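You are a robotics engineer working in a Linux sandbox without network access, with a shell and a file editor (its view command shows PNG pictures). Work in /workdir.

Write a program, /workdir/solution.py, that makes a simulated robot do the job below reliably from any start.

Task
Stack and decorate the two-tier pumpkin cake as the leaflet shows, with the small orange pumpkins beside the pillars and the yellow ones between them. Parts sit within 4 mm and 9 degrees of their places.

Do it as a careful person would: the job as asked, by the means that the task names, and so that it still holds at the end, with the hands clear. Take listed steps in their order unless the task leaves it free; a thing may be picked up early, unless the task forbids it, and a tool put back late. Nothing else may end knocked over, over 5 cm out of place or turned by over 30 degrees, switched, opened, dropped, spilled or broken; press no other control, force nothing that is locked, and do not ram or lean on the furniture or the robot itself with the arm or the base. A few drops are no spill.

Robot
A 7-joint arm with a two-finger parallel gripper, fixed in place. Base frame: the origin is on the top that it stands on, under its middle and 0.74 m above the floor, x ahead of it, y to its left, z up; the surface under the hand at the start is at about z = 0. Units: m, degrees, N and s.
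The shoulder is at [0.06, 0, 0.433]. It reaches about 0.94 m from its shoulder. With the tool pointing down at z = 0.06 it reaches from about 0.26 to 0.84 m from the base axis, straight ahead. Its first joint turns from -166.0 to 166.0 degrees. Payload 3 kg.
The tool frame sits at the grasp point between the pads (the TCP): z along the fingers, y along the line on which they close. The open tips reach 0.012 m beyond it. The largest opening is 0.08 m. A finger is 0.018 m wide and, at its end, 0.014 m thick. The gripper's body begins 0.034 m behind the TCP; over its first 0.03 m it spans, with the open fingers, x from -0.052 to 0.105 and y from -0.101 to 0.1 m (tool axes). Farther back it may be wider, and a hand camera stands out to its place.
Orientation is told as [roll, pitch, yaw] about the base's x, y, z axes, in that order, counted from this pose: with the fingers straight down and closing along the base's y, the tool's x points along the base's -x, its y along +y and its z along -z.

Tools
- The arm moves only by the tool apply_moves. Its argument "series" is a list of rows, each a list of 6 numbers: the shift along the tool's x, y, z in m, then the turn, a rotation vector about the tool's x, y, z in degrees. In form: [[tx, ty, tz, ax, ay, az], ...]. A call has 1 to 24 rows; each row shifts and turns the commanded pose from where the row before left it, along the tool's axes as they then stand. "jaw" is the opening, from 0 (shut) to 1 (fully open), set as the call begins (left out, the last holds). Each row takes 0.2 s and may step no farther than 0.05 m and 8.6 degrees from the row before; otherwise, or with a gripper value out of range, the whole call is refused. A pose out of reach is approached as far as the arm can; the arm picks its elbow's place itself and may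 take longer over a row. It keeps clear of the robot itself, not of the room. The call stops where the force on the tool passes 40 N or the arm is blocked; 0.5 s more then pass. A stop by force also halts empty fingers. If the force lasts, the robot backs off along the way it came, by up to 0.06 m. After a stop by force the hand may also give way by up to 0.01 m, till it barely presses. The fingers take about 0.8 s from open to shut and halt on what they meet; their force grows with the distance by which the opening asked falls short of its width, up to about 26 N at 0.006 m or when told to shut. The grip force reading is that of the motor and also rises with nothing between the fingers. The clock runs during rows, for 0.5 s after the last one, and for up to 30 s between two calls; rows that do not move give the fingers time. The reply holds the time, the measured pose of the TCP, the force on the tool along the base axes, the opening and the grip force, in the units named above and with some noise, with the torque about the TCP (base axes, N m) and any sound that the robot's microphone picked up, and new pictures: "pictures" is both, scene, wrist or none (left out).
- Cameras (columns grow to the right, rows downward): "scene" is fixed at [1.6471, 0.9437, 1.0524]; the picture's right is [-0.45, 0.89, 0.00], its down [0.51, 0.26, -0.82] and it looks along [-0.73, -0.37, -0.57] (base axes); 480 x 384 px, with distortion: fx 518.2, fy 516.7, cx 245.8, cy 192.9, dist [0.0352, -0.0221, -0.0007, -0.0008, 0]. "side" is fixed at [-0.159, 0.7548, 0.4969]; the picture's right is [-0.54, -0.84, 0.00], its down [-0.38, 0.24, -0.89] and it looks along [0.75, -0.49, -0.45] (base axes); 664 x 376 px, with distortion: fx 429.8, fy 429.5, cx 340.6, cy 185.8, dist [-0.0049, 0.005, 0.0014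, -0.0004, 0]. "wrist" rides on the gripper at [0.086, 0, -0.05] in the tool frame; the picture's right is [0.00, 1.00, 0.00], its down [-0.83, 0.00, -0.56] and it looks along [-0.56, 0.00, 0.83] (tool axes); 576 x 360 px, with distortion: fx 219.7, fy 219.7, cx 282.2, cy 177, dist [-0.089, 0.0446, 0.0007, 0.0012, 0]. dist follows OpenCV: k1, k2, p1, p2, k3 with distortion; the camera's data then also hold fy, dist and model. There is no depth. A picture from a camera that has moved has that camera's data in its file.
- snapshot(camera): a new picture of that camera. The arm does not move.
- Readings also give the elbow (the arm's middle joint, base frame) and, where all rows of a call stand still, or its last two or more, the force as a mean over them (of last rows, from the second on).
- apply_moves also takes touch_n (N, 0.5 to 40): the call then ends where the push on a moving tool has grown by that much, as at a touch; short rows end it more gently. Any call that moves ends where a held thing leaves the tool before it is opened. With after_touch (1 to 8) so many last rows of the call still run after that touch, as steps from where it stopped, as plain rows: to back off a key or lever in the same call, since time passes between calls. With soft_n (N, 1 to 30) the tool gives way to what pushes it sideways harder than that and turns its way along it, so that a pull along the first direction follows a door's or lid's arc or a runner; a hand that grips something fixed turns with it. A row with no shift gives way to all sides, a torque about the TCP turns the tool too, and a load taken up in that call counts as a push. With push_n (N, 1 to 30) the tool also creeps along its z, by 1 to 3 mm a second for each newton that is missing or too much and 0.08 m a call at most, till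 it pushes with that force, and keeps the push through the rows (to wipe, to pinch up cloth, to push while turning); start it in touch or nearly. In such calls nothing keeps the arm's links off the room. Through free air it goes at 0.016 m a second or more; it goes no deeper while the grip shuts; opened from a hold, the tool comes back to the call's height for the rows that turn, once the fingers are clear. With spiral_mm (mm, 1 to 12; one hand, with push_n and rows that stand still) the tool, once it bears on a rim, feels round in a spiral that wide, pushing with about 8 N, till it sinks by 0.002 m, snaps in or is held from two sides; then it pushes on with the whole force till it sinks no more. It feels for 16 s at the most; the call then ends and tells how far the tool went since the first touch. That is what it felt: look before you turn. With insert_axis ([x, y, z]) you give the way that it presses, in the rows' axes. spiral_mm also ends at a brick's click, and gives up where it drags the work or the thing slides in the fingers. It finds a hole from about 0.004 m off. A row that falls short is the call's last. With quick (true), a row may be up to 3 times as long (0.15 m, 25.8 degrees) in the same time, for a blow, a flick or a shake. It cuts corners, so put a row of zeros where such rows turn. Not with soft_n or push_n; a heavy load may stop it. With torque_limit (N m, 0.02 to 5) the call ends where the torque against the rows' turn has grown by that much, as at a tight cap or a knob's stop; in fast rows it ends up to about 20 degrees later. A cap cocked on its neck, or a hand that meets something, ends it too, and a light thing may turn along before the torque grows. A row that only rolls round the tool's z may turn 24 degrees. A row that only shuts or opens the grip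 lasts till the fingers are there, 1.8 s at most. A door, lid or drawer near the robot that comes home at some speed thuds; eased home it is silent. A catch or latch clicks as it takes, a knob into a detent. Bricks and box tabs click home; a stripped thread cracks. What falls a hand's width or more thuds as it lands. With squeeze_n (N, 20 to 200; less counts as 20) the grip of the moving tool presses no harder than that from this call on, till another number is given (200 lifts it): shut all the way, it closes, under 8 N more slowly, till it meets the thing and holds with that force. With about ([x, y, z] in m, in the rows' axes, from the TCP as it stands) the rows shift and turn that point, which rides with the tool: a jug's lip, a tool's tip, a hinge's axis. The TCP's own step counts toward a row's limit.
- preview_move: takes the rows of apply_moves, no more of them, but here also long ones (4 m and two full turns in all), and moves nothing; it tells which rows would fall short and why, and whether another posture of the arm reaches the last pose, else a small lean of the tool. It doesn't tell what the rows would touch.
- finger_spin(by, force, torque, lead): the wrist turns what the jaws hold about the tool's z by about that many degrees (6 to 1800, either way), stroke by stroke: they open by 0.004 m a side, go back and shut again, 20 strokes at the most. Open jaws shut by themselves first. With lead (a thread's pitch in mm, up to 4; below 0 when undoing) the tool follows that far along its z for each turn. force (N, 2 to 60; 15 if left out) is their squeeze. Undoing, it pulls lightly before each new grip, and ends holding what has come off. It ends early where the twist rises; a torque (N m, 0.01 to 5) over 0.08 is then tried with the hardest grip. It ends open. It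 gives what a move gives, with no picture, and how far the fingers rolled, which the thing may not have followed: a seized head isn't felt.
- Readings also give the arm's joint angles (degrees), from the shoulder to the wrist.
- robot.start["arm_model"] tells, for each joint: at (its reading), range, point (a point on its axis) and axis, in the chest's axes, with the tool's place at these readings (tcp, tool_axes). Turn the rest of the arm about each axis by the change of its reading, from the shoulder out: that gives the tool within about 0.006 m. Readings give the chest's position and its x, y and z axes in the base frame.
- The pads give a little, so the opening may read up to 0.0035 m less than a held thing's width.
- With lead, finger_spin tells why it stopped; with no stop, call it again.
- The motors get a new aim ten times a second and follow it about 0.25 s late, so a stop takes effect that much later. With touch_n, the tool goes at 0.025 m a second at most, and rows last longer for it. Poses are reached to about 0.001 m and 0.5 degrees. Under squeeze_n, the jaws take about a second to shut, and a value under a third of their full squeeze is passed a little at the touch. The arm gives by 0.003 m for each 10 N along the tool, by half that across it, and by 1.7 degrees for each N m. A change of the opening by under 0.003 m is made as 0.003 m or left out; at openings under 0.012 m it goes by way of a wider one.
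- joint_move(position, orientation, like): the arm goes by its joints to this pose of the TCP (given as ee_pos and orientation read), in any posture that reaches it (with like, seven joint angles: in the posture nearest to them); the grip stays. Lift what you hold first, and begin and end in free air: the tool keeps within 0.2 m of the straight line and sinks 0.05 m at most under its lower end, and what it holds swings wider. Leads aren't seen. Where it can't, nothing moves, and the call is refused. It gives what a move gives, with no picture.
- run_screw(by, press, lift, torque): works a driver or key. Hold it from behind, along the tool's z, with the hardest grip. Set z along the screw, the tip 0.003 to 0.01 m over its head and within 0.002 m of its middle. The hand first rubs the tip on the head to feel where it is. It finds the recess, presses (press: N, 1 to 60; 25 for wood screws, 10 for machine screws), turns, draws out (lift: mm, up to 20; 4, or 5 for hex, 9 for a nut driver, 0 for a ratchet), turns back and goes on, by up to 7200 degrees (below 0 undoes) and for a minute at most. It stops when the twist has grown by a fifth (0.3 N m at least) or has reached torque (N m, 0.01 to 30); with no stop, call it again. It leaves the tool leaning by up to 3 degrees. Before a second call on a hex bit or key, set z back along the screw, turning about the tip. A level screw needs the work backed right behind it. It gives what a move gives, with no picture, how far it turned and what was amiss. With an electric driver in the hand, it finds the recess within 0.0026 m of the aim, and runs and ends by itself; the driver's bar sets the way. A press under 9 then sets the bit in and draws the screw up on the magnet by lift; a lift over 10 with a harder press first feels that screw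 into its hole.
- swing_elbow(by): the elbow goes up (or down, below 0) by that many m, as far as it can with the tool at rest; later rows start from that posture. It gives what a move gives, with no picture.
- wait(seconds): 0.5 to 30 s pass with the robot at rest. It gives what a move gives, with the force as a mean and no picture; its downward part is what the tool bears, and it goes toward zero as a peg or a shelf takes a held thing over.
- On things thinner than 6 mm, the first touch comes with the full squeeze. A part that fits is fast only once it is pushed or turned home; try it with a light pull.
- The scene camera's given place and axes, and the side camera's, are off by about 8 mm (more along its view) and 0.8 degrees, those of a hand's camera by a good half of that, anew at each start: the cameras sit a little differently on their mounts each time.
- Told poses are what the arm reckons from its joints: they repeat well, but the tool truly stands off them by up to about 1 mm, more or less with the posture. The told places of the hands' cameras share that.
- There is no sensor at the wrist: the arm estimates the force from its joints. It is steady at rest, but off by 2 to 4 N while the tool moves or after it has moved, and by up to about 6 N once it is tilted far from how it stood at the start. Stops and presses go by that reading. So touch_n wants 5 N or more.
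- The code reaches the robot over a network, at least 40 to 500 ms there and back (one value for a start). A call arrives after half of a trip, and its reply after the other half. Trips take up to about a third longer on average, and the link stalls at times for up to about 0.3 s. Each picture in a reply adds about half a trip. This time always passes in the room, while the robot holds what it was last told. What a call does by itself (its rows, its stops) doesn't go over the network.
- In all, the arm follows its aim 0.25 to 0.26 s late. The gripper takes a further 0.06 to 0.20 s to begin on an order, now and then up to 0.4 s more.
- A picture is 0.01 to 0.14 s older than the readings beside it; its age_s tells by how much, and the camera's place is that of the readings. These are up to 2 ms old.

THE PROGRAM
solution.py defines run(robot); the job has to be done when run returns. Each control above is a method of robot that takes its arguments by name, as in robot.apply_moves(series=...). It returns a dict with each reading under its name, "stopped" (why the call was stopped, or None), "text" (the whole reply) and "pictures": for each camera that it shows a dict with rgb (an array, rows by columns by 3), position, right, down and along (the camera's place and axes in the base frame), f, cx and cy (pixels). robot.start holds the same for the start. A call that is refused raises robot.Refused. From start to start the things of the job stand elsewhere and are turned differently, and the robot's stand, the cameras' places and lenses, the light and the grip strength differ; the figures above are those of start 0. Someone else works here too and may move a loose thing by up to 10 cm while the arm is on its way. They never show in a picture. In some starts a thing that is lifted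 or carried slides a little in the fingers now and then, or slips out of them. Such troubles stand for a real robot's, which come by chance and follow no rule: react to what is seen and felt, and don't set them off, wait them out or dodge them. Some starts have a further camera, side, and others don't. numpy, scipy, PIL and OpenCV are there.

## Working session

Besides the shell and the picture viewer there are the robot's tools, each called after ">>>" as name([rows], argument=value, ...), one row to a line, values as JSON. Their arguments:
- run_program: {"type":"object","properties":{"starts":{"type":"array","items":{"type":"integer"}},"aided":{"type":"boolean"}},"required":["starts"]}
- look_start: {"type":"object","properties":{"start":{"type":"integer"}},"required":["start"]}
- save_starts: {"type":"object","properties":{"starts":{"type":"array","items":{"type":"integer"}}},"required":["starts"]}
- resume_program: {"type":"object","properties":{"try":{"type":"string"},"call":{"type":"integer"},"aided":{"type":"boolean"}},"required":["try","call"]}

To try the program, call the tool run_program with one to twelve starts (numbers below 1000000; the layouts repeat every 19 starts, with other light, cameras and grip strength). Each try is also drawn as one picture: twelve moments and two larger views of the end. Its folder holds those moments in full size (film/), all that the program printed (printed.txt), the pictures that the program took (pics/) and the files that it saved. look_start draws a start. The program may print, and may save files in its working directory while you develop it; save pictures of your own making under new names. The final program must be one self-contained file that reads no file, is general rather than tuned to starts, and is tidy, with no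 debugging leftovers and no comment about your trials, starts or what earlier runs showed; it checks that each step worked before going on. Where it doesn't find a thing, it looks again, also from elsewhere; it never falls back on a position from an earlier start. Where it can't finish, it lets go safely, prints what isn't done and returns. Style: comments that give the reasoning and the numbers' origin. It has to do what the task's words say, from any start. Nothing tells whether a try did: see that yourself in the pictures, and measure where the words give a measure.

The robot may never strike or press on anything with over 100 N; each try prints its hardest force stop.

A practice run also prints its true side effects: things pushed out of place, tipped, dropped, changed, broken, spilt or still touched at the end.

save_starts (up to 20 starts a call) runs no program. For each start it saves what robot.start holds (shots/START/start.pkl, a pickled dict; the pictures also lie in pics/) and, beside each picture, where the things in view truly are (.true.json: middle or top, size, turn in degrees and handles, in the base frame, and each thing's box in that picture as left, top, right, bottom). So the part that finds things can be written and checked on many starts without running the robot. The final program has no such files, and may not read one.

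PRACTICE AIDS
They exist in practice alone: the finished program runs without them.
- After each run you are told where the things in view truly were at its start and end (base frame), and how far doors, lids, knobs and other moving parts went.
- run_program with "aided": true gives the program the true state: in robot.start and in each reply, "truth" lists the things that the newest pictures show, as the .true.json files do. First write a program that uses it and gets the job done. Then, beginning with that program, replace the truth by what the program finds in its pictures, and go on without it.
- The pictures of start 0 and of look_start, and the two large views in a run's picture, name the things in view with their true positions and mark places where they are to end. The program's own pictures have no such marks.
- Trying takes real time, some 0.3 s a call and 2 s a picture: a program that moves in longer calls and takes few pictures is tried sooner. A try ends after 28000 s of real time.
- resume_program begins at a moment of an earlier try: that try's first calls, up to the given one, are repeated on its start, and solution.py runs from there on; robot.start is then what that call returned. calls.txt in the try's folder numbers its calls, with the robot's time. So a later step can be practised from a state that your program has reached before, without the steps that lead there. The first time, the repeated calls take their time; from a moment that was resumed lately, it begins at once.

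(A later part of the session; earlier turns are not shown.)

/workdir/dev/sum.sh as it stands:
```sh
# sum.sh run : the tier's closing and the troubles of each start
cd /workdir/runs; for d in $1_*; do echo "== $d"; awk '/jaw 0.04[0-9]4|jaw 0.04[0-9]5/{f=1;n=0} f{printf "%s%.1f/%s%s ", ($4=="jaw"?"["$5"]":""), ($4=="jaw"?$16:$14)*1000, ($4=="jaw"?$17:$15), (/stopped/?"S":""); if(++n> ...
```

>>> run_program(starts=[23,26,27,14,30,31], aided=true)

```text
start 23: the program ran to its end; ended at 814 s after 406 calls; force stops 0; side effects: cake upper broken; picture: runs/165_start23/film.png
truly, at the start (base frame, m): cake pillar middle [0.699, 0.398, 0.07], turned 180.0 degrees; cake pillar middle [0.764, 0.398, 0.07], turned 180.0 degrees; cake pillar middle [0.829, 0.397, 0.07], turned 180.0 degrees; small sugar pumpkin middle [0.262, 0.381, 0.036], turned 177.0 degrees; small sugar pumpkin middle [0.197, 0.384, 0.036], turned 177.0 degrees; small sugar pumpkin middle [0.194, 0.319, 0.036], turned 177.0 degrees; small sugar pumpkin middle [0.259, 0.316, 0.036], turned 177.0 degrees; small sugar pumpkin middle [0.132, 0.387, 0.036], turned 177.0 degrees; small sugar pumpkin middle [0.129, 0.322, 0.036], turned 177.0 degrees; small cake tier middle [0.763, 0.248, 0.073], turned 180.0 degrees; large sugar pumpkin middle [0.23, 0.223, 0.041], turned 177.0 degrees; cinnamon stick middle [0.145, 0.227, 0.032], turned 177.0 degrees; cake leaflet middle [0.504, -0.032, 0.133], turned 176.0 degrees; large cake tier middle [0.465, 0.255, 0.039], turned -180.0 degrees
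truly, at the end (base frame, m): cake pillar middle [0.426, 0.277, 0.07], turned -115.0 degrees; cake pillar middle [0.465, 0.21, 0.07], turned -96.0 degrees; cake pillar middle [0.504, 0.277, 0.07], turned -119.0 degrees; small sugar pumpkin middle [0.394, 0.296, 0.08], turned 177.0 degrees; small sugar pumpkin middle [0.394, 0.214, 0.08], turned 148.0 degrees; small sugar pumpkin middle [0.535, 0.295, 0.08], turned 173.0 degrees; small sugar pumpkin middle [0.535, 0.215, 0.08], turned 132.0 degrees; small sugar pumpkin middle [0.465, 0.173, 0.08], turned 27.0 degrees; small sugar pumpkin middle [0.464, 0.336, 0.08], turned 142.0 degrees; small cake tier middle [0.755, 0.243, 0.07], turned 179.0 degrees; large sugar pumpkin middle [0.23, 0.223, 0.041], turned 177.0 degrees; cinnamon stick middle [0.145, 0.227, 0.032], turned 177.0 degrees; tier board middle [0.763, 0.283, 0.026], turned 180.0 degrees; large cake tier middle [0.465, 0.255, 0.039], turned 180.0 degrees; cake leaflet middle [0.504, -0.032, 0.133], turned 176.0 degrees
TROUBLE stack_tier the small tier sits loosely in the grip
TROUBLE stack_tier the small tier sits loosely in the grip
TROUBLE stack_tier the small tier is not where it was
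TROUBLE stack_tier the small tier is not where it was
Stopped: the small tier is not where it was. Not done: large pumpkin, cinnamon stick, small tier

start 26: the program ran to its end; ended at 646 s after 360 calls; force stops 0; side effects: none; picture: runs/165_start26/film.png
truly, at the start (base frame, m): cake pillar middle [0.664, 0.368, 0.07], turned -169.0 degrees; cake pillar middle [0.728, 0.381, 0.07], turned -169.0 degrees; cake pillar middle [0.791, 0.394, 0.07], turned -169.0 degrees; small sugar pumpkin middle [0.207, 0.406, 0.036], turned -164.0 degrees; small sugar pumpkin middle [0.145, 0.388, 0.036], turned -164.0 degrees; small sugar pumpkin middle [0.163, 0.326, 0.036], turned -164.0 degrees; small sugar pumpkin middle [0.226, 0.344, 0.036], turned -164.0 degrees; small sugar pumpkin middle [0.083, 0.37, 0.036], turned -164.0 degrees; small sugar pumpkin middle [0.101, 0.307, 0.036], turned -164.0 degrees; small cake tier middle [0.757, 0.234, 0.073], turned -169.0 degrees; large sugar pumpkin middle [0.228, 0.246, 0.041], turned -164.0 degrees; cinnamon stick middle [0.147, 0.222, 0.032], turned -164.0 degrees; large cake tier middle [0.465, 0.255, 0.039], turned -180.0 degrees; cake leaflet middle [0.436, -0.031, 0.133], turned -174.0 degrees; decoration board middle [0.176, 0.282, 0.017], turned -164.0 degrees
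truly, at the end (base frame, m): cake pillar middle [0.465, 0.21, 0.07], turned -47.0 degrees; cake pillar middle [0.503, 0.277, 0.07], turned -126.0 degrees; cake pillar middle [0.425, 0.277, 0.07], turned -78.0 degrees; small sugar pumpkin middle [0.465, 0.174, 0.08], turned 0.0 degrees; small sugar pumpkin middle [0.535, 0.214, 0.08], turned 106.0 degrees; small sugar pumpkin middle [0.395, 0.295, 0.08], turned 180.0 degrees; small sugar pumpkin middle [0.465, 0.336, 0.08], turned -153.0 degrees; small sugar pumpkin middle [0.536, 0.296, 0.08], turned 156.0 degrees; small sugar pumpkin middle [0.395, 0.214, 0.08], turned 152.0 degrees; small cake tier middle [0.464, 0.255, 0.148], turned -60.0 degrees; large sugar pumpkin middle [0.464, 0.255, 0.188], turned -143.0 degrees; cinnamon stick middle [0.464, 0.255, 0.221], turned -147.0 degrees; large cake tier middle [0.465, 0.255, 0.039], turned 180.0 degrees; cake leaflet middle [0.436, -0.031, 0.133], turned -174.0 degrees; tier board middle [0.75, 0.268, 0.026], turned -169.0 degrees; decoration board middle [0.176, 0.282, 0.017], turned -164.0 degrees

start 27: the program ran to its end; ended at 265 s after 170 calls; force stops 0; side effects: none; picture: runs/165_start27/film.png
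truly, at the start (base frame, m): cake pillar middle [0.686, 0.39, 0.07], turned 174.0 degrees; cake pillar middle [0.75, 0.383, 0.07], turned 174.0 degrees; cake pillar middle [0.815, 0.376, 0.07], turned 174.0 degrees; small sugar pumpkin middle [0.258, 0.399, 0.036], turned 172.0 degrees; small sugar pumpkin middle [0.194, 0.408, 0.036], turned 172.0 degrees; small sugar pumpkin middle [0.185, 0.343, 0.036], turned 172.0 degrees; small sugar pumpkin middle [0.249, 0.334, 0.036], turned 172.0 degrees; small sugar pumpkin middle [0.13, 0.416, 0.036], turned 172.0 degrees; small sugar pumpkin middle [0.121, 0.352, 0.036], turned 172.0 degrees; small cake tier middle [0.734, 0.234, 0.073], turned 174.0 degrees; large sugar pumpkin middle [0.212, 0.244, 0.041], turned 172.0 degrees; cinnamon stick middle [0.128, 0.255, 0.032], turned 172.0 degrees; cake leaflet middle [0.448, -0.025, 0.133], turned 177.0 degrees; large cake tier middle [0.465, 0.255, 0.039], turned 180.0 degrees
truly, at the end (base frame, m): cake pillar middle [0.464, 0.21, 0.07], turned -97.0 degrees; cake pillar middle [0.503, 0.277, 0.07], turned -142.0 degrees; cake pillar middle [0.755, 0.363, 0.029], turned 79.0 degrees; small sugar pumpkin middle [0.258, 0.399, 0.036], turned 172.0 degrees; small sugar pumpkin middle [0.194, 0.408, 0.036], turned 172.0 degrees; small sugar pumpkin middle [0.185, 0.343, 0.036], turned 172.0 degrees; small sugar pumpkin middle [0.249, 0.334, 0.036], turned 172.0 degrees; small sugar pumpkin middle [0.13, 0.416, 0.036], turned 172.0 degrees; small sugar pumpkin middle [0.121, 0.352, 0.036], turned 172.0 degrees; small cake tier middle [0.734, 0.234, 0.073], turned 174.0 degrees; large sugar pumpkin middle [0.212, 0.244, 0.041], turned 172.0 degrees; cinnamon stick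 middle [0.128, 0.255, 0.032], turned 172.0 degrees; tier board middle [0.738, 0.268, 0.026], turned 174.0 degrees; large cake tier middle [0.465, 0.255, 0.039], turned 180.0 degrees; cake leaflet middle [0.448, -0.025, 0.133], turned 177.0 degrees
TROUBLE set_in the pillar did not go into its hole
TROUBLE set_in the pillar did not go into its hole
TROUBLE pick the pillar is not where it was
TROUBLE pick the pillar is not where it was
Stopped: the pillar is not where it was. Not done: pillar, orange pumpkin, orange pumpkin, orange pumpkin, yellow pumpkin, yellow pumpkin, yellow pumpkin, large pumpkin, cinnamon stick, small tier

start 14: the program ran to its end; ended at 415 s after 221 calls; force stops 0; side effects: cake pumpkin on the floor; picture: runs/165_start14/film.png
truly, at the start (base frame, m): cake pillar middle [0.699, 0.346, 0.07], turned -156.0 degrees; cake pillar middle [0.758, 0.373, 0.07], turned -156.0 degrees; cake pillar middle [0.817, 0.4, 0.07], turned -156.0 degrees; small sugar pumpkin middle [0.231, 0.382, 0.036], turned -179.0 degrees; small sugar pumpkin middle [0.166, 0.38, 0.036], turned -179.0 degrees; small sugar pumpkin middle [0.167, 0.315, 0.036], turned -179.0 degrees; small sugar pumpkin middle [0.232, 0.317, 0.036], turned -179.0 degrees; small sugar pumpkin middle [0.101, 0.379, 0.036], turned -179.0 degrees; small sugar pumpkin middle [0.102, 0.314, 0.036], turned -179.0 degrees; small cake tier middle [0.82, 0.237, 0.073], turned -156.0 degrees; large sugar pumpkin middle [0.208, 0.221, 0.041], turned -179.0 degrees; cinnamon stick middle [0.123, 0.22, 0.032], turned -179.0 degrees; decoration board middle [0.168, 0.27, 0.017], turned -179.0 degrees; large cake tier middle [0.465, 0.255, 0.039], turned -180.0 degrees
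truly, at the end (base frame, m): cake pillar middle [0.466, 0.21, 0.07], turned -66.0 degrees; cake pillar middle [0.504, 0.277, 0.07], turned -101.0 degrees; cake pillar middle [0.426, 0.277, 0.07], turned -111.0 degrees; small sugar pumpkin middle [0.465, 0.174, 0.08], turned 1.0 degrees; small sugar pumpkin middle [0.166, 0.38, 0.036], turned -180.0 degrees; small sugar pumpkin middle [0.536, 0.296, 0.08], turned 160.0 degrees; small sugar pumpkin middle [0.232, 0.317, 0.036], turned -179.0 degrees; small sugar pumpkin middle [0.646, 0.977, -0.73], turned 150.0 degrees; small sugar pumpkin middle [0.102, 0.314, 0.036], turned -179.0 degrees; small cake tier middle [0.82, 0.237, 0.073], turned -156.0 degrees; large sugar pumpkin middle [0.208, 0.221, 0.041], turned -179.0 degrees; cinnamon stick middle [0.123, 0.22, 0.032], turned -179.0 degrees; decoration board middle [0.168, 0.271, 0.017], turned -179.0 degrees; large cake tier middle [0.465, 0.255, 0.039], turned -180.0 degrees; cake leaflet middle [0.456, -0.033, 0.133], turned 177.0 degrees
TROUBLE come_over the thing is not in the fingers
TROUBLE pick no orange pumpkin was found within reach
TROUBLE pick no orange pumpkin was found within reach
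TROUBLE pick no orange pumpkin was found within reach
TROUBLE pick no orange pumpkin was found within reach
Stopped: no orange pumpkin was found within reach. Not done: orange pumpkin, yellow pumpkin, yellow pumpkin, yellow pumpkin, large pumpkin, cinnamon stick, small tier

start 30: the program ran to its end; ended at 560 s after 355 calls; force stops 0; side effects: none; picture: runs/165_start30/film.png
truly, at the start (base frame, m): cake pillar middle [0.687, 0.38, 0.07], turned -169.0 degrees; cake pillar middle [0.751, 0.393, 0.07], turned -169.0 degrees; cake pillar middle [0.814, 0.406, 0.07], turned -169.0 degrees; small sugar pumpkin middle [0.223, 0.401, 0.036], turned -174.0 degrees; small sugar pumpkin middle [0.158, 0.394, 0.036], turned -174.0 degrees; small sugar pumpkin middle [0.165, 0.329, 0.036], turned -174.0 degrees; small sugar pumpkin middle [0.23, 0.336, 0.036], turned -174.0 degrees; small sugar pumpkin middle [0.093, 0.387, 0.036], turned -174.0 degrees; small sugar pumpkin middle [0.1, 0.322, 0.036], turned -174.0 degrees; small cake tier middle [0.781, 0.246, 0.073], turned -169.0 degrees; large sugar pumpkin middle [0.215, 0.239, 0.041], turned -174.0 degrees; cinnamon stick middle [0.13, 0.23, 0.032], turned -174.0 degrees; large cake tier middle [0.465, 0.255, 0.039], turned 180.0 degrees; cake leaflet middle [0.449, -0.026, 0.133], turned 178.0 degrees; decoration board middle [0.17, 0.285, 0.017], turned -174.0 degrees; tier board middle [0.774, 0.281, 0.026], turned -169.0 degrees
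truly, at the end (base frame, m): cake pillar middle [0.504, 0.278, 0.07], turned -90.0 degrees; cake pillar middle [0.426, 0.277, 0.07], turned -108.0 degrees; cake pillar middle [0.465, 0.21, 0.07], turned -124.0 degrees; small sugar pumpkin middle [0.535, 0.295, 0.08], turned 116.0 degrees; small sugar pumpkin middle [0.464, 0.336, 0.08], turned -165.0 degrees; small sugar pumpkin middle [0.464, 0.174, 0.08], turned -8.0 degrees; small sugar pumpkin middle [0.395, 0.215, 0.08], turned 155.0 degrees; small sugar pumpkin middle [0.395, 0.296, 0.08], turned -143.0 degrees; small sugar pumpkin middle [0.535, 0.214, 0.08], turned 36.0 degrees; small cake tier middle [0.464, 0.255, 0.148], turned -60.0 degrees; large sugar pumpkin middle [0.464, 0.256, 0.188], turned 108.0 degrees; cinnamon stick middle [0.464, 0.255, 0.221], turned -171.0 degrees; large cake tier middle [0.465, 0.255, 0.039], turned 180.0 degrees; cake leaflet middle [0.449, -0.026, 0.133], turned 178.0 degrees; decoration board middle [0.17, 0.285, 0.017], turned -174.0 degrees; tier board middle [0.774, 0.281, 0.026], turned -169.0 degrees

start 31: the program ran to its end; ended at 590 s after 364 calls; force stops 0; side effects: none; picture: runs/165_start31/film.png
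truly, at the start (base frame, m): cake pillar middle [0.702, 0.316, 0.07], turned 179.0 degrees; cake pillar middle [0.767, 0.315, 0.07], turned 179.0 degrees; cake pillar middle [0.832, 0.315, 0.07], turned 179.0 degrees; small sugar pumpkin middle [0.264, 0.366, 0.036], turned -178.0 degrees; small sugar pumpkin middle [0.199, 0.364, 0.036], turned -178.0 degrees; small sugar pumpkin middle [0.202, 0.299, 0.036], turned -178.0 degrees; small sugar pumpkin middle [0.267, 0.302, 0.036], turned -178.0 degrees; small sugar pumpkin middle [0.134, 0.362, 0.036], turned -178.0 degrees; small sugar pumpkin middle [0.137, 0.297, 0.036], turned -178.0 degrees; small cake tier middle [0.766, 0.165, 0.073], turned 179.0 degrees; large sugar pumpkin middle [0.245, 0.206, 0.041], turned -178.0 degrees; cinnamon stick middle [0.16, 0.203, 0.032], turned -178.0 degrees; cake leaflet middle [0.483, -0.079, 0.133], turned 178.0 degrees; large cake tier middle [0.465, 0.205, 0.039], turned -180.0 degrees
truly, at the end (base frame, m): cake pillar middle [0.505, 0.227, 0.07], turned -70.0 degrees; cake pillar middle [0.427, 0.228, 0.07], turned -114.0 degrees; cake pillar middle [0.465, 0.16, 0.07], turned -106.0 degrees; small sugar pumpkin middle [0.535, 0.246, 0.08], turned 128.0 degrees; small sugar pumpkin middle [0.466, 0.286, 0.08], turned -168.0 degrees; small sugar pumpkin middle [0.465, 0.125, 0.08], turned 1.0 degrees; small sugar pumpkin middle [0.395, 0.165, 0.08], turned 153.0 degrees; small sugar pumpkin middle [0.395, 0.246, 0.08], turned -133.0 degrees; small sugar pumpkin middle [0.535, 0.165, 0.08], turned 116.0 degrees; small cake tier middle [0.465, 0.205, 0.148], turned -61.0 degrees; large sugar pumpkin middle [0.465, 0.206, 0.188], turned 121.0 degrees; cinnamon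 stick middle [0.465, 0.206, 0.221], turned 143.0 degrees; large cake tier middle [0.465, 0.205, 0.039], turned 180.0 degrees; cake leaflet middle [0.483, -0.079, 0.133], turned 178.0 degrees; tier board middle [0.767, 0.201, 0.026], turned 180.0 degrees; decoration board middle [0.203, 0.254, 0.017], turned -178.0 degrees
```

```bash
cd /workdir; sh dev/sum.sh 165
```

```text
== 165_start14

  187 c117 TROUBLE in come_over the thing is not in the fingers pic 19
  268 c161 TROUBLE in pick no orange pumpkin was found within reach pic 32
  316 c181 TROUBLE in pick no orange pumpkin was found within reach pic 42
  366 c201 TROUBLE in pick no orange pumpkin was found within reach pic 52
  414 c221 TROUBLE in pick no orange pumpkin was found within reach pic 62
== 165_start23
[0.0474]45.3/5.0S 47.4/1.3 47.4/1.6 47.4/1.6 47.4/1.6 47.4/1.8 47.4/1.7 47.4/1.6 47.7/1.8 [0.0550]54.6/0.2 54.6/0.4 [0.0800]79.8/0.1 
[0.0444]45.0/0.6S 45.0/1.6 45.0/0.8 45.0/1.1 45.0/1.8 45.0/1.4 43.2/3.0 43.2/2.0 43.2/1.9 [0.0550]55.2/0.6 55.2/0.1 [0.0800]80.1/0.0 

  516 c275 TROUBLE in stack_tier the small tier sits loosely in the grip pic 38
  633 c331 TROUBLE in stack_tier the small tier sits loosely in the grip pic 46
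  754 c384 TROUBLE in stack_tier the small tier is not where it was pic 55
  811 c405 TROUBLE in stack_tier the small tier is not where it was pic 62
== 165_start26
[0.0474]46.5/4.9S 46.2/4.2 46.2/4.0 46.2/4.2 46.2/4.3 46.2/4.6 46.2/3.8 46.2/4.7 46.5/4.8 46.5/4.7 46.5/5.4 46.5/5.0 46.5/5.1 46.5/5.2 46.5/5.6 46.5/4.5 46.5/5.0 46.5/5.0 46.5/4.9 46.5/4.4 46.5/4.7 46.5/4.8 46.5/3.9 46.5/4.8 46.5/4.5 46.5/5.0 46.5/5.0 
(-0.6 -27. 37.7;0.1 57.3 0.4) (-0.5 -27. 37.8;-0. 57.3 0.5) (-0.6 -27. 37.7;0.1 57.3 0.5) (-0.5 -27. 37.8;0. 57.3 0.6) (0.5 -27.2 38.2;-0. 57.3 0.3) 
== 165_start27

  149 c98 TROUBLE in set_in the pillar did not go into its hole pic 14
  211 c139 TROUBLE in set_in the pillar did not go into its hole pic 21
  246 c159 TROUBLE in pick the pillar is not where it was pic 26
  265 c170 TROUBLE in pick the pillar is not where it was pic 31
== 165_start30
[0.0474]47.1/2.8S 47.1/3.6 47.1/3.1 47.1/3.1 47.1/3.3 47.1/3.1 47.1/3.4 47.1/3.0 47.4/4.5 47.4/4.2 47.4/4.0 47.4/4.6 47.4/4.6 47.4/4.3 47.4/4.4 47.4/4.7 47.4/3.9 47.4/4.5 47.4/4.1 47.4/4.1 47.4/4.3 47.4/4.2 47.4/4.4 47.4/4.7 47.4/4.4 47.4/4.2 47.4/4.4 
(0.3 -26.9 39.2;0.1 57.3 0.6) (0.2 -27. 39.1;0. 57.3 0.9) (0.1 -27.2 39.1;0.1 57.3 0.9) (0.3 -27.2 39. ;0. 57.3 1. ) (-0.4 -27.2 40.1;-0.2 57.3 1.2) 
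== 165_start31
[0.0474]47.9/3.3 47.9/2.6 47.9/2.2 47.9/3.1 47.9/3.0 47.9/2.8 47.9/2.3 47.9/2.8 48.6/3.6 48.3/3.5 48.3/3.9 48.3/3.2 48.3/3.4 48.3/3.5 48.3/4.0 48.3/3.8 48.3/4.0 48.3/3.2 48.3/4.1 48.3/3.3 48.3/3.5 48.3/3.1 48.3/3.7 48.3/3.7 48.3/3.5 48.3/4.0 48.3/3.6 
(-0.6 -26.9 39.6;0. 57.3 0.9) (-0.8 -27.1 39. ;-0.1 57.3 0.9) (-0.7 -27. 39. ;-0. 57.3 0.9) (-0.4 -27.4 39.2;-0. 57.3 1. ) (-2.2 -27.4 39. ;0. 57.3 1.3) 
```

```bash
cd /workdir; wc -l src/*.py; cat src/p0_kit.py; cat src/p1_arm.py
```

```text
   51 src/p0_kit.py
  191 src/p1_arm.py
  175 src/p2_plan.py
  430 src/p3_see.py
  243 src/p4_job.py
  488 src/p5_run.py
 1578 total

# ----------------------------------------------------------------------------------- the kit

BOARD_TOP = 0.012
CAKE_TOP, CAKE_RADIUS = 0.078, 0.103                  # the large tier, with its piped edge
PILLAR_RING, PUMPKIN_RING = 0.045, 0.081              # the circles that its holes lie on
PILLAR_HOLE, PICK_HOLE, PILLAR_MOUTH, STICK_HOLE = 0.0082, 0.0029, 0.005, 0.0045    # radii
PILLAR_TOP = 0.127
PEDESTAL_TOP, PEDESTAL_RADIUS = 0.052, 0.03
PLATE_RADIUS, PLATE_THICKNESS, PEG_LENGTH = 0.068, 0.004, 0.012
TIER_RADIUS, TIER_HEIGHT = 0.047, 0.054               # the small tier, from the plate's underside
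TIER_TOP = PILLAR_TOP + TIER_HEIGHT
SPONGE_HEIGHTS = (0.013, 0.024, 0.026, 0.028, 0.030, 0.042, 0.044)
CREAM_EDGES = ((0.016, 1), (0.0214, -1), (0.0333, 1), (0.0387, -1))     # height; +1: the cream is above
TIER_BOARD = ((-0.115, -0.1), (0.185, 0.1))           # corners, from the pedestal, x toward the pillars
LEAFLET_SIZE, LEAFLET_LEAN, LEAFLET_TOP = np.array([0.42, 0.308]), 30.5, 0.27    # the tallest thing

# A part that stands upright in a holder and goes upright into a hole. foot, top, holder (its rim)
# and grip (the TCP) are heights while it is in the holder; `sunk` is how deep it goes into its hole.
# The grip is as high as still holds well, so that the finger tips stay off the icing. Leans: pillars
# stand at the edge of the reach, so the fingers point outward; for pumpkins the hand leans away
# from the pillars and the camera looks down on the hole; the stick stands close under the robot's
# plate and is taken almost from the side, with the pads' front half (`short`).
Kind = namedtuple('Kind', 'name radius foot top holder grip short sunk opening leans')
PILLAR = Kind('pillar', 0.008, 0.012, 0.127, 0.027, 0.118, 0.0, 0.066, 0.036, (15, 25, 35))
ORANGE = Kind('orange pumpkin', 0.0125, 0.014, 0.058, 0.034, 0.0505, 0.0, 0.020, 0.040, (-15, -22))
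YELLOW = ORANGE._replace(name='yellow pumpkin')
LARGE = Kind('large pumpkin', 0.022, 0.014, 0.068, 0.034, 0.056, 0.0, 0.020, 0.060, (-15, -25, -35))
STICK = Kind('cinnamon stick', 0.004, 0.012, 0.052, 0.027, 0.0435, 0.004, 0.014, 0.020, (-40, -48, -55, -62))

# A hole in the large tier: the part that it takes, its circle and its azimuth from a pillar's hole.
Place = namedtuple('Place', 'kind ring angle')
PLACES = [Place(kind, ring, angle + offset)
          for kind, ring, offset in ((PILLAR, PILLAR_RING, 0), (ORANGE, PUMPKIN_RING, 0), (YELLOW, PUMPKIN_RING, 60))
          for angle in (0, 120, 240)]
TOPPINGS = [Place(LARGE, 0, 0), Place(STICK, 0, 0)]     # on the small tier, one in the other

Pose = namedtuple('Pose', 'middle yaw')


def seated_top(kind, height):
    """The height of a part's top when it stands in a hole whose rim is at `height`."""
    return height - kind.sunk + kind.top - kind.foot


class Disc(Pose):
    """The large tier; yaw is the azimuth of a pillar's hole."""

    def hole(self, place):
        return at_height(self.middle + place.ring * heading(self.yaw + place.angle), CAKE_TOP)

"""Stacks and decorates the two-tier pumpkin cake, in the leaflet's order.

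Lengths are in m, angles in degrees, forces in N; places are in the base frame, table at z = 0.
Sizes of the kit and of the hand are fixed; every place is found anew in the pictures.
"""
import itertools
from collections import namedtuple

import cv2
import numpy as np
from scipy.ndimage import gaussian_filter1d, map_coordinates
from scipy.optimize import least_squares
from scipy.spatial.transform import Rotation

UP = np.array([0.0, 0.0, 1.0])
FINGERS_DOWN = np.diag([-1.0, 1.0, -1.0])   # the tool's axes at orientation [0, 0, 0]
FULL_OPENING = 0.08


class Trouble(Exception):
    """A step did not work; the caller looks again and retries, or gives up."""


# ---------------------------------------------------------------------------------- geometry

def heading(azimuth):
    return np.array([np.cos(np.radians(azimuth)), np.sin(np.radians(azimuth)), 0.0])


def azimuth_of(v):
    return np.degrees(np.arctan2(v[1], v[0]))


def wrap(angle, period=360.0):
    return (angle + period / 2) % period - period / 2


def at_height(point, z):
    return np.array([point[0], point[1], z])


def apart(a, b):
    """Distance seen from above."""
    return np.hypot(a[0] - b[0], a[1] - b[1])


def unit(v):
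    return v / np.linalg.norm(v, axis=-1, keepdims=True)


def turned(axis, angle):
    return Rotation.from_euler(axis, angle, degrees=True).as_matrix()


def leaning(yaw, lean):
    """Tool axes with level jaws and the fingers tipped by `lean` from straight down toward `yaw`."""
    return turned('z', yaw) @ turned('y', -lean) @ FINGERS_DOWN


def sideways(azimuth, pitch):
    """Tool axes with one finger above the other, coming from `azimuth`, `pitch` below level."""
    out, s, c = heading(azimuth), np.sin(np.radians(pitch)), np.cos(np.radians(pitch))
    y, z = c * UP - s * out, -c * out - s * UP
    return np.stack([np.cross(y, z), y, z], axis=1)


# --------------------------------------------------------------------------------------- arm

class Kinematics:
    """The arm as robot.start describes it; used to pick postures and to check their paths."""

    def __init__(self, start):
        model, axes = start['arm_model'], np.array(start['chest axes']).T
        origin = np.array(start['chest position'])
        self.q0 = np.array(model['at'])
        self.low, self.high = np.array(model['range']).T
        self.points = np.array(model['point']) @ axes.T + origin
        self.axes = unit(np.array(model['axis']) @ axes.T)
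        self.tcp = axes @ model['tcp'] + origin
        self.tool = Rotation.from_matrix(axes @ np.array(model['tool_axes']).T).as_matrix()

    def forward(self, q):
        """The tool's place and axes, and each joint's point and axis."""
        turns = Rotation.from_rotvec(self.axes * np.radians(q - self.q0)[:, None]).as_matrix()
        R, shift = np.eye(3), np.zeros(3)
        points, axes = np.empty((7, 3)), np.empty((7, 3))
        for i in range(7):
            points[i], axes[i] = R @ self.points[i] + shift, R @ self.axes[i]
            R = R @ turns[i]
            shift = points[i] - R @ self.points[i]
        return R @ self.tcp + shift, R @ self.tool, points, axes

    def inverse(self, p, R, seed):
        """Damped least squares; the spare joint keeps the elbow up and the joints off their ends."""
        q = np.array(seed, float)
        for i in range(60):
            place, tool, points, axes = self.forward(q)
            error = np.r_[p - place, 0.3 * Rotation.from_matrix(R @ tool.T).as_rotvec()]
            if i > 14 and np.linalg.norm(error) < 2e-4:
                return q
            jacobian = np.vstack([np.cross(axes, place - points).T, 0.3 * axes.T])
            inverse = jacobian.T @ np.linalg.inv(jacobian @ jacobian.T + 1e-4 * np.eye(6))
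            wish = 0.5 * (np.exp((self.low - q) / 8) - np.exp((q - self.high) / 8))
            wish[2] -= 0.8 * np.radians(q[2])
            change = inverse @ error + (i < 14) * (wish - inverse @ (jacobian @ wish))
            change *= min(1.0, 0.3 / (np.abs(change).max() + 1e-9))
            q = np.clip(q + np.degrees(change), self.low + 1, self.high - 1)
        return None

    def seeds(self, p, R):
        """First guesses: the arm turned toward the point, the wrist straight or bent either way."""
        toward = azimuth_of(p - self.points[0])
        if abs(R[2, 1]) > 0.7:
            left = np.sign(wrap(azimuth_of(R[:, 2]) - toward))
            return [np.array([toward - 10 * left, 50, 0, 100, 90 * left, 60, -90 + 35 * left])]
        roll = (toward - azimuth_of(R[:, 1]) + 90 + 225) % 360 - 225
        return [np.array([toward, 20, 0, 125, 0, 45, roll])]

    def margin(self, q):
        return min((q - self.low).min(), (self.high - q).min())


class Arm:
    """The robot's calls, with poses in the base frame."""

    def __init__(self, robot):
        self.robot, self.reply = robot, robot.start
        self.aim = self.p, self.R       # the commanded pose, from which the rows count
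        self.trim = np.zeros(3)         # what has to be added to an aim for the tool to get there

    p = property(lambda self: np.array(self.reply['ee_pos']))
    R = property(lambda self: turned('xyz', self.reply['orientation']) @ FINGERS_DOWN)
    q = property(lambda self: np.array(self.reply['joint angles']))
    force = property(lambda self: np.array(self.reply['contact_force']))
    width = property(lambda self: self.reply['grip_width'])
    squeeze = property(lambda self: self.reply['grip_force'])

    def _rows(self, p, R, step, turn):
        p0, R0 = self.aim
        spin = Rotation.from_matrix(R0.T @ R).as_rotvec()
        count = max(1, int(np.ceil(max(np.linalg.norm(p - p0) / step,
                                       np.degrees(np.linalg.norm(spin)) / turn))))
        frames = [R0 @ Rotation.from_rotvec(spin * i / count).as_matrix() for i in range(count)]
        return [np.r_[frame.T @ (p - p0) / count, np.degrees(spin) / count].tolist() for frame in frames]

    def move(self, p, R, step=0.02, turn=6.0, rest=0, **options):
        """Goes straight to the pose, `step` per 0.2 s; returns why it was stopped, or None."""
        rows = self._rows(p + self.trim, R, step, turn) + [[0.0] * 6] * rest
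        for first in range(0, len(rows), 24):
            self.reply = self.robot.apply_moves(series=rows[first:first + 24], **options)
            if self.reply['stopped']:
                self.aim, self.trim = (self.p, self.R), np.zeros(3)
                return self.reply['stopped']
        self.aim = p + self.trim, R
        return None

    def align(self, p, R, point=np.zeros(3)):
        """Goes to the pose and takes out what `point` (tool axes) is still off by, if over 0.4 mm."""
        stopped = self.move(p, R, step=0.006)
        for _ in range(2):
            error = p + R @ point - (self.p + self.R @ point)
            if stopped or np.linalg.norm(error) < 0.0004:
                break
            self.trim = self.trim + np.clip(error, -0.005, 0.005)
            stopped = self.move(p, R)
        return stopped

    def swing(self, p, R, q):
        """Goes by the joints to the pose, in the posture nearest to q."""
        angles = Rotation.from_matrix(R @ FINGERS_DOWN).as_euler('xyz', degrees=True)
        self.reply = self.robot.joint_move(position=p.tolist(), orientation=angles.tolist(), like=q.tolist())
        self.aim = (self.p, self.R) if self.reply['stopped'] else (p, R)
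        self.trim = np.zeros(3)
        return self.reply['stopped']

    def stay(self, rows=1, **options):
        self.reply = self.robot.apply_moves(series=[[0.0] * 6] * rows, **options)
        if self.reply['stopped']:
            self.aim, self.trim = (self.p, self.R), np.zeros(3)

    def jaws(self, opening, **options):
        self.stay(3, jaw=float(np.clip(opening / FULL_OPENING, 0, 1)), **options)

    def wait(self, seconds):
        self.reply = self.robot.wait(seconds=seconds)

    def picture(self):
        """A still row first: a picture is up to 0.14 s older than the pose that comes with it."""
        self.stay(pictures='wrist')
        return self.reply['pictures']['wrist']
```

```bash
cd /workdir; cat src/p4_job.py
```

```text
# ------------------------------------------------------------------- ways of doing each thing

CAMERA = np.array([0.087, 0.0, -0.05])                                      # in the tool's axes
CAMERA_AXES = np.array([[0, 1, 0], [-0.83, 0, -0.56], [-0.56, 0, 0.83]]).T  # right, down, along
GAZE = 23       # from the fingers to the middle of the picture's part above them

Grip = namedtuple('Grip', 'kind tip axis')  # a held part's lower end and its axis, in the tool's axes


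def part_balls(grip):
    kind = grip.kind
    if kind in (PILLAR, STICK):
        stations = [(h, kind.radius) for h in np.linspace(kind.radius, kind.top - kind.foot - kind.radius, 12)]
    else:
        stations = [(0.002, 0.002), (0.01, 0.002), ((kind.holder + kind.top) / 2 - kind.foot, kind.radius)]
    return np.array([[*(grip.tip + h * grip.axis), r] for h, r in stations])


def finger_balls(opening):
    """Each finger with its mount, a little enlarged: what has to be left out of a picture."""
    finger = np.vstack([FINGER, [[x, y, -0.046, 0.003] for x in (-0.009, 0.009) for y in (0.014, 0.03)]])
    finger = finger + [0, opening / 2, 0, 0.0015]
    return [finger, finger * [1, -1, 1, 1]]


def sight_balls(target):
    """Points on the line from the camera to `target` (tool axes), which must not be hidden."""
    way = CAMERA - target
    lengths = np.arange(0.02, np.linalg.norm(way), 0.01)
    return np.c_[target + lengths[:, None] * unit(way), np.zeros(len(lengths))]


def way_out(R):
    """Straight up; backward along the fingers where they lie nearly level under something."""
    return UP if R[2, 2] < -0.8 else -R[:, 2]


class Table:
    """Where the things are, as last seen."""

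    def __init__(self):
        self.cake = self.leaflet = None
        self.board = None       # the tier board: its pedestal, and the azimuth of the pillars' end
        self.tier = None        # the small tier's middle while it stands on the pedestal
        self.patches = []       # the two blue boards, as points
        self.waiting = []       # (kind, place) of the parts in their holders
        self.holders = []       # (kind, place) of the emptied holders
        self.filled = set()     # the PLACES that are done
        self.stacked = []       # (radius, top) of the small tier and of what stands on it

    def hole(self, place):
        if place.ring:
            return self.cake.hole(place)
        return at_height(self.cake.middle, self.stacked[(LARGE, STICK).index(place.kind)][1])

    def drums(self):
        """The cake so far."""
        drums = [(*self.cake.middle[:2], CAKE_RADIUS, 0, CAKE_TOP)]
        drums += [(*self.hole(p)[:2], p.kind.radius, 0, seated_top(p.kind, CAKE_TOP)) for p in self.filled if p.ring]
        if self.stacked:
            drums.append((*self.cake.middle[:2], PLATE_RADIUS, 0, PILLAR_TOP + PLATE_THICKNESS))
        return drums + [(*self.cake.middle[:2], radius, 0, top) for radius, top in self.stacked]

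    def obstacles(self, skip=None, sink=None, floor=BOARD_TOP):
        """`skip`: a spot whose things are left out. `sink`: the height of a top that a part goes into."""
        drums = [(*p[:2], kind.radius, 0, kind.top) for kind, p in self.waiting]
        drums += [(*p[:2], 0.012 if kind is PILLAR else 0.009, 0, kind.holder) for kind, p in self.holders]
        if self.board:
            drums.append((*self.board.middle[:2], PEDESTAL_RADIUS, 0, PEDESTAL_TOP))
        if self.tier is not None:
            drums += [(*self.tier[:2], PLATE_RADIUS, 0, PEDESTAL_TOP + PLATE_THICKNESS),
                      (*self.tier[:2], TIER_RADIUS, 0, PEDESTAL_TOP + TIER_HEIGHT)]
        drums = [d for d in drums if skip is None or apart(d, skip) > 0.02]
        if self.cake:
            drums += [(*d[:4], d[4] - 0.03 * (d[4] == sink)) for d in self.drums()]
        if not self.leaflet:
            return Obstacles(drums, floor=LEAFLET_TOP)
        axes, half = turned('z', self.leaflet.yaw) @ turned('y', LEAFLET_LEAN), np.array([0.03, *LEAFLET_SIZE / 2])
        return Obstacles(drums, [(self.leaflet.middle + axes @ (half * [1, 0, 1]), axes, half)], floor)


def view_ways(points, distance, slants, balls, earlier=(), toward=None):
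    """Poses that show the points above the fingers, looking at one of the `slants` from straight down."""
    for (rank, slant), yaw in itertools.product(enumerate(slants), range(0, 360, 15)):
        R = leaning(yaw, slant - GAZE)
        camera = points.mean(axis=0) - distance * leaning(yaw, slant)[:, 2]
        right, down, ahead = ((points - camera) @ R @ CAMERA_AXES).T
        outside = (np.abs(right) > 1.15 * ahead) | (down < -0.75 * ahead) | (down > 0.27 * ahead)
        again = sum(np.linalg.norm(camera - c) < 0.3 * distance for c in earlier)
        astray = 0.0 if toward is None else abs(wrap(yaw - toward)) / 60
        yield Way(3 * outside.mean() + 0.1 * rank + again + astray, [(camera - R @ CAMERA, R)], [balls])


def pick_ways(kind, spot):
    """Look from 6 cm back, slide in along the fingers, lift clear of the holder, and leave."""
    spread, shut = hand_balls(kind.opening), hand_balls(2 * kind.radius)
    for (rank, lean), yaw in itertools.product(enumerate(kind.leans), range(0, 360, 15 if kind is not STICK else 6)):
        R = leaning(yaw, lean)
        fingers = R[:, 2]
        grasp = at_height(spot, kind.grip) - kind.short * fingers
        grip = Grip(kind, R.T @ (at_height(spot, kind.foot) - grasp), R.T @ UP)
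        lifted = grasp + (kind.holder - kind.foot + 0.002) * UP
        sight = sight_balls(R.T @ (at_height(spot, kind.top) - grasp) + [0, 0, 0.06])
        poses = [grasp - 0.06 * fingers, grasp - 0.025 * fingers, grasp, lifted, lifted + 0.05 * way_out(R)]
        balls = [np.vstack([spread, sight]), spread, spread, shut, np.vstack([shut, part_balls(grip)])]
        yield Way(0.1 * rank, [(p, R) for p in poses], balls, grip)


def set_ways(grip, hole):
    """Look from a little way out, come over the hole, sink the part, open; the part's axis is upright."""
    kind = grip.kind
    lean = np.degrees(np.arctan2(-grip.axis[0], -grip.axis[2]))
    holding, spread = np.vstack([hand_balls(2 * kind.radius), part_balls(grip)]), hand_balls(kind.opening - 0.004)
    for yaw in range(0, 360, 10):
        R = leaning(yaw, lean)
        over = hole - R @ grip.tip
        look = over + 0.008 * UP + (0.03 * UP if lean > 0 else -0.05 * R[:, 2])    # the part mustn't hide the hole
        poses = [look, over + 0.008 * UP, over - kind.sunk * UP]
        balls = [np.vstack([holding, sight_balls(R.T @ (hole - look))]), holding, spread]
        yield Way(0.0, [(p, R) for p in poses], balls)


# The small tier is wider than the jaws open and its plate is too thin to carry it in a pinch, so it
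# is taken as a sandwich: one finger under the plate, the other on the icing. The hand is 0.2 m tall
# this way round and can only get under the plate pitched by 29 degrees; the lower finger then tips
# the tier on its pedestal. Each stage is (distance of the lower pad's heel from the pedestal's axis,
# its height, the hand's pitch). The tip stops 3 mm short of the pedestal, and the last stage is such
# that the tier lies parallel to the fingers when the upper pad arrives, else that pad levers it out.
HEEL = np.array([0.0, -FULL_OPENING / 2, -0.005])
SCOOP = [(0.097, 0.066, 36), (0.077, 0.0505, 34), (0.065, 0.0495, 31), (0.056, 0.0495, 29),
         (0.050, 0.0515, 27.5), (0.0495, 0.058, 22), (0.047, 0.060, 19.5)]
LIFT = [(0.006, 18), (0.012, 17), (0.03, 14), (0.13, 14)]       # (rise, pitch) with the tier in the grip
# The upper pad only gets wholly onto the icing if the tier overhangs toward the hand. Its pegs
# stand 11 mm off the pedestal, so this much is free.
OVERHANG = 0.008
# The cake pushes back with 0.6 N for each mm under 53 mm and dents from 7 N on; with less than
# 2.5 N the tier's weight levers it out of the grip. This opening gives 3 to 4 N.
SANDWICH, SANDWICH_FORCE, SPONGE_STIFFNESS = 0.047, 3.2, 600.0
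# The jaws go in whole mm, and jerk on by several more if something soft leaves them half a mm short
# of the order. An order that rounds down by nearly half a mm leaves the cake that much more room.
ROUNDED_OFF = 0.00045

# The tier in that grip, in the tool's axes: the middle of its underside and its axis, and the
# hand's azimuth from a peg.
HeldTier = namedtuple('HeldTier', 'middle axis offset')
WELL_HELD = HeldTier(np.array([0.0, -TIER_HEIGHT / 2, 0.041]), np.array([0.0, 1.0, 0.0]), 60.0)


def tier_balls(held):
    """The plate's rim, the circle of the pegs' tips and the cake."""
    forward = unit(np.cross([1, 0, 0], held.axis))
    rim = circle(1, 0, 24) @ [np.cross(held.axis, forward), forward, held.axis]
    return np.vstack([np.c_[held.middle + radius * rim + rise * held.axis, np.full(len(rim), ball)]
                      for radius, rise, ball in ((0.064, 0.002, 0.004), (0.042, -0.006, 0.006), (0.03, 0.034, 0.018))])


def heel_pose(middle, azimuth, reach, height, pitch):
    """The pose of the open hand whose lower pad's heel is `reach` from the axis through `middle`."""
    R = sideways(azimuth, pitch)
    return at_height(middle + reach * heading(azimuth), height) - R @ HEEL, R


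def scoop_poses(middle, azimuth):
    """From above, under the plate, and up again."""
    poses = [heel_pose(middle, azimuth, *stage) for stage in SCOOP]
    lifted = [(poses[-1][0] + rise * UP, sideways(azimuth, pitch)) for rise, pitch in LIFT]
    return [(poses[0][0] + 0.1 * UP, poses[0][1])] + poses + lifted


PUSH_OPENING = 0.016


def push_ways(middle, goal):
    """Two finger tips, a little apart so that it doesn't turn, slide the tier by its upper edge.

    The hand leans over the tier, as its far side is out of the upright hand's reach. Where the
    wrist is at its end, the hand may stand askew by less than the angle of friction (19 degrees).
    """
    ahead = unit(at_height(goal - middle, 0))
    for lean, flip, skew in itertools.product((12, 20, 24, 28, 34), (0, 1), (0, 8, -8, 16, -16)):
        facing = azimuth_of(ahead) + skew
        R = leaning(facing + 180 * flip, (2 * flip - 1) * lean)
        flank = 0.0083 * np.sign(R[2, 0]) * R[:, 0]     # half a finger's width, less what the gap swallows
        end = at_height(goal - TIER_RADIUS * heading(facing), PEDESTAL_TOP + TIER_HEIGHT) + flank
        behind = end - (apart(goal, middle) + 0.009) * ahead
        poses = [behind + 0.05 * UP, behind, end, end - 0.008 * ahead, behind + 0.05 * UP]
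        yield Way(lean / 40 + abs(skew) / 20, [(p, R) for p in poses], [HAND] * len(poses))


# The tier comes down tilted, far peg first, as the hand has to pitch by this much to pass the pumpkins.
SEATING_PITCH = 19.5
# (rise, shift toward the hand) of that peg's root over its pillar's mouth; it comes down on its own slant.
LOWER = [(0.06, 0.0), (0.016, -0.004), (0.009, -0.003), (0.003, -0.001)]
# Opened, the lower finger lets the near pegs down into their pillars. Its heel follows the plate's
# arc, so as not to drag it: (shift outward, height, pitch). Then it leaves between plate and pumpkin.
SINK = [(0.001, 0.143, 23.5), (0.0015, 0.136, 27.5), (0.002, 0.129, 30.5), (0.003, 0.1235, 33)]
LEAVE = [(0.06, 0.1235, 27), (0.085, 0.1245, 22), (0.12, 0.137, 22), (0.15, 0.2, 22)]


def stack_poses(held, cake, pillar):
    """`pillar`: the azimuth of the one that takes the far peg."""
    far = wrap(held.offset - 180, 120) + 180
    toward = np.array([np.sin(np.radians(far)), 0, -np.cos(np.radians(far))])
    peg = held.middle + PILLAR_RING * unit(toward - (toward @ held.axis) * held.axis)
    R, out = sideways(pillar + far, SEATING_PITCH), heading(pillar + far)
    seated = at_height(cake.middle + PILLAR_RING * heading(pillar), PILLAR_TOP) - R @ peg
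    poses = [(seated + rise * UP + shift * out, R) for rise, shift in LOWER]
    heel = poses[-1][0] + R @ HEEL
    axis = heel - (heel - cake.middle) @ out * out
    return (poses + [heel_pose(heel, pillar + far, *stage) for stage in SINK]
            + [heel_pose(axis, pillar + far, *stage) for stage in LEAVE])


def carry_poses(first, last, height):
    """Stops between two poses, close enough for joint moves to keep the tier level."""
    start = azimuth_of(-first[1][:, 2])
    turn = wrap(azimuth_of(-last[1][:, 2]) - start)
    return [(at_height(first[0] + share * (last[0] - first[0]), height), sideways(start + share * turn, LIFT[-1][1]))
            for share in np.linspace(0, 1, int(abs(turn) / 25) + 3)]


Journey = namedtuple('Journey', 'azimuth offset pillar height')


def tier_ways(board, cake):
    """The whole journey at once, as the wrist must not flip on it.

    The pegs can't be seen; they lie 60 and 180 degrees from the board's long axis. Midway between
    two of them the tier tips straight; from nearer to one it tends to roll off sideways.
    """
    spread, holding = hand_balls(FULL_OPENING), np.vstack([hand_balls(SANDWICH), tier_balls(WELL_HELD)])
    upper = HAND[HAND[:, 1] > -0.05]    # at the pillars, the lower end passes the cake alike from all sides
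    for side, off in itertools.product((0, 120, 240), (0, -3, 3, -6, 6, -9, 9, -12, 12, -16, 16, -20, 20)):
        azimuth, held = board.yaw + side + off, WELL_HELD._replace(offset=60 + off)
        taking = scoop_poses(board.middle, azimuth)
        for pillar, height in itertools.product(cake.yaw + np.array([0, 120, 240]), (0.24, 0.3)):
            seating = stack_poses(held, cake, pillar)
            carry = carry_poses(taking[-1], seating[0], height)
            balls = ([spread] * (1 + len(SCOOP)) + [holding] * (len(LIFT) + len(carry) + 1)
                     + [upper] * (len(seating) - 1))
            yield Way(abs(off) / 5 + height, taking + carry + seating, balls, Journey(azimuth, held.offset, pillar, height))
```

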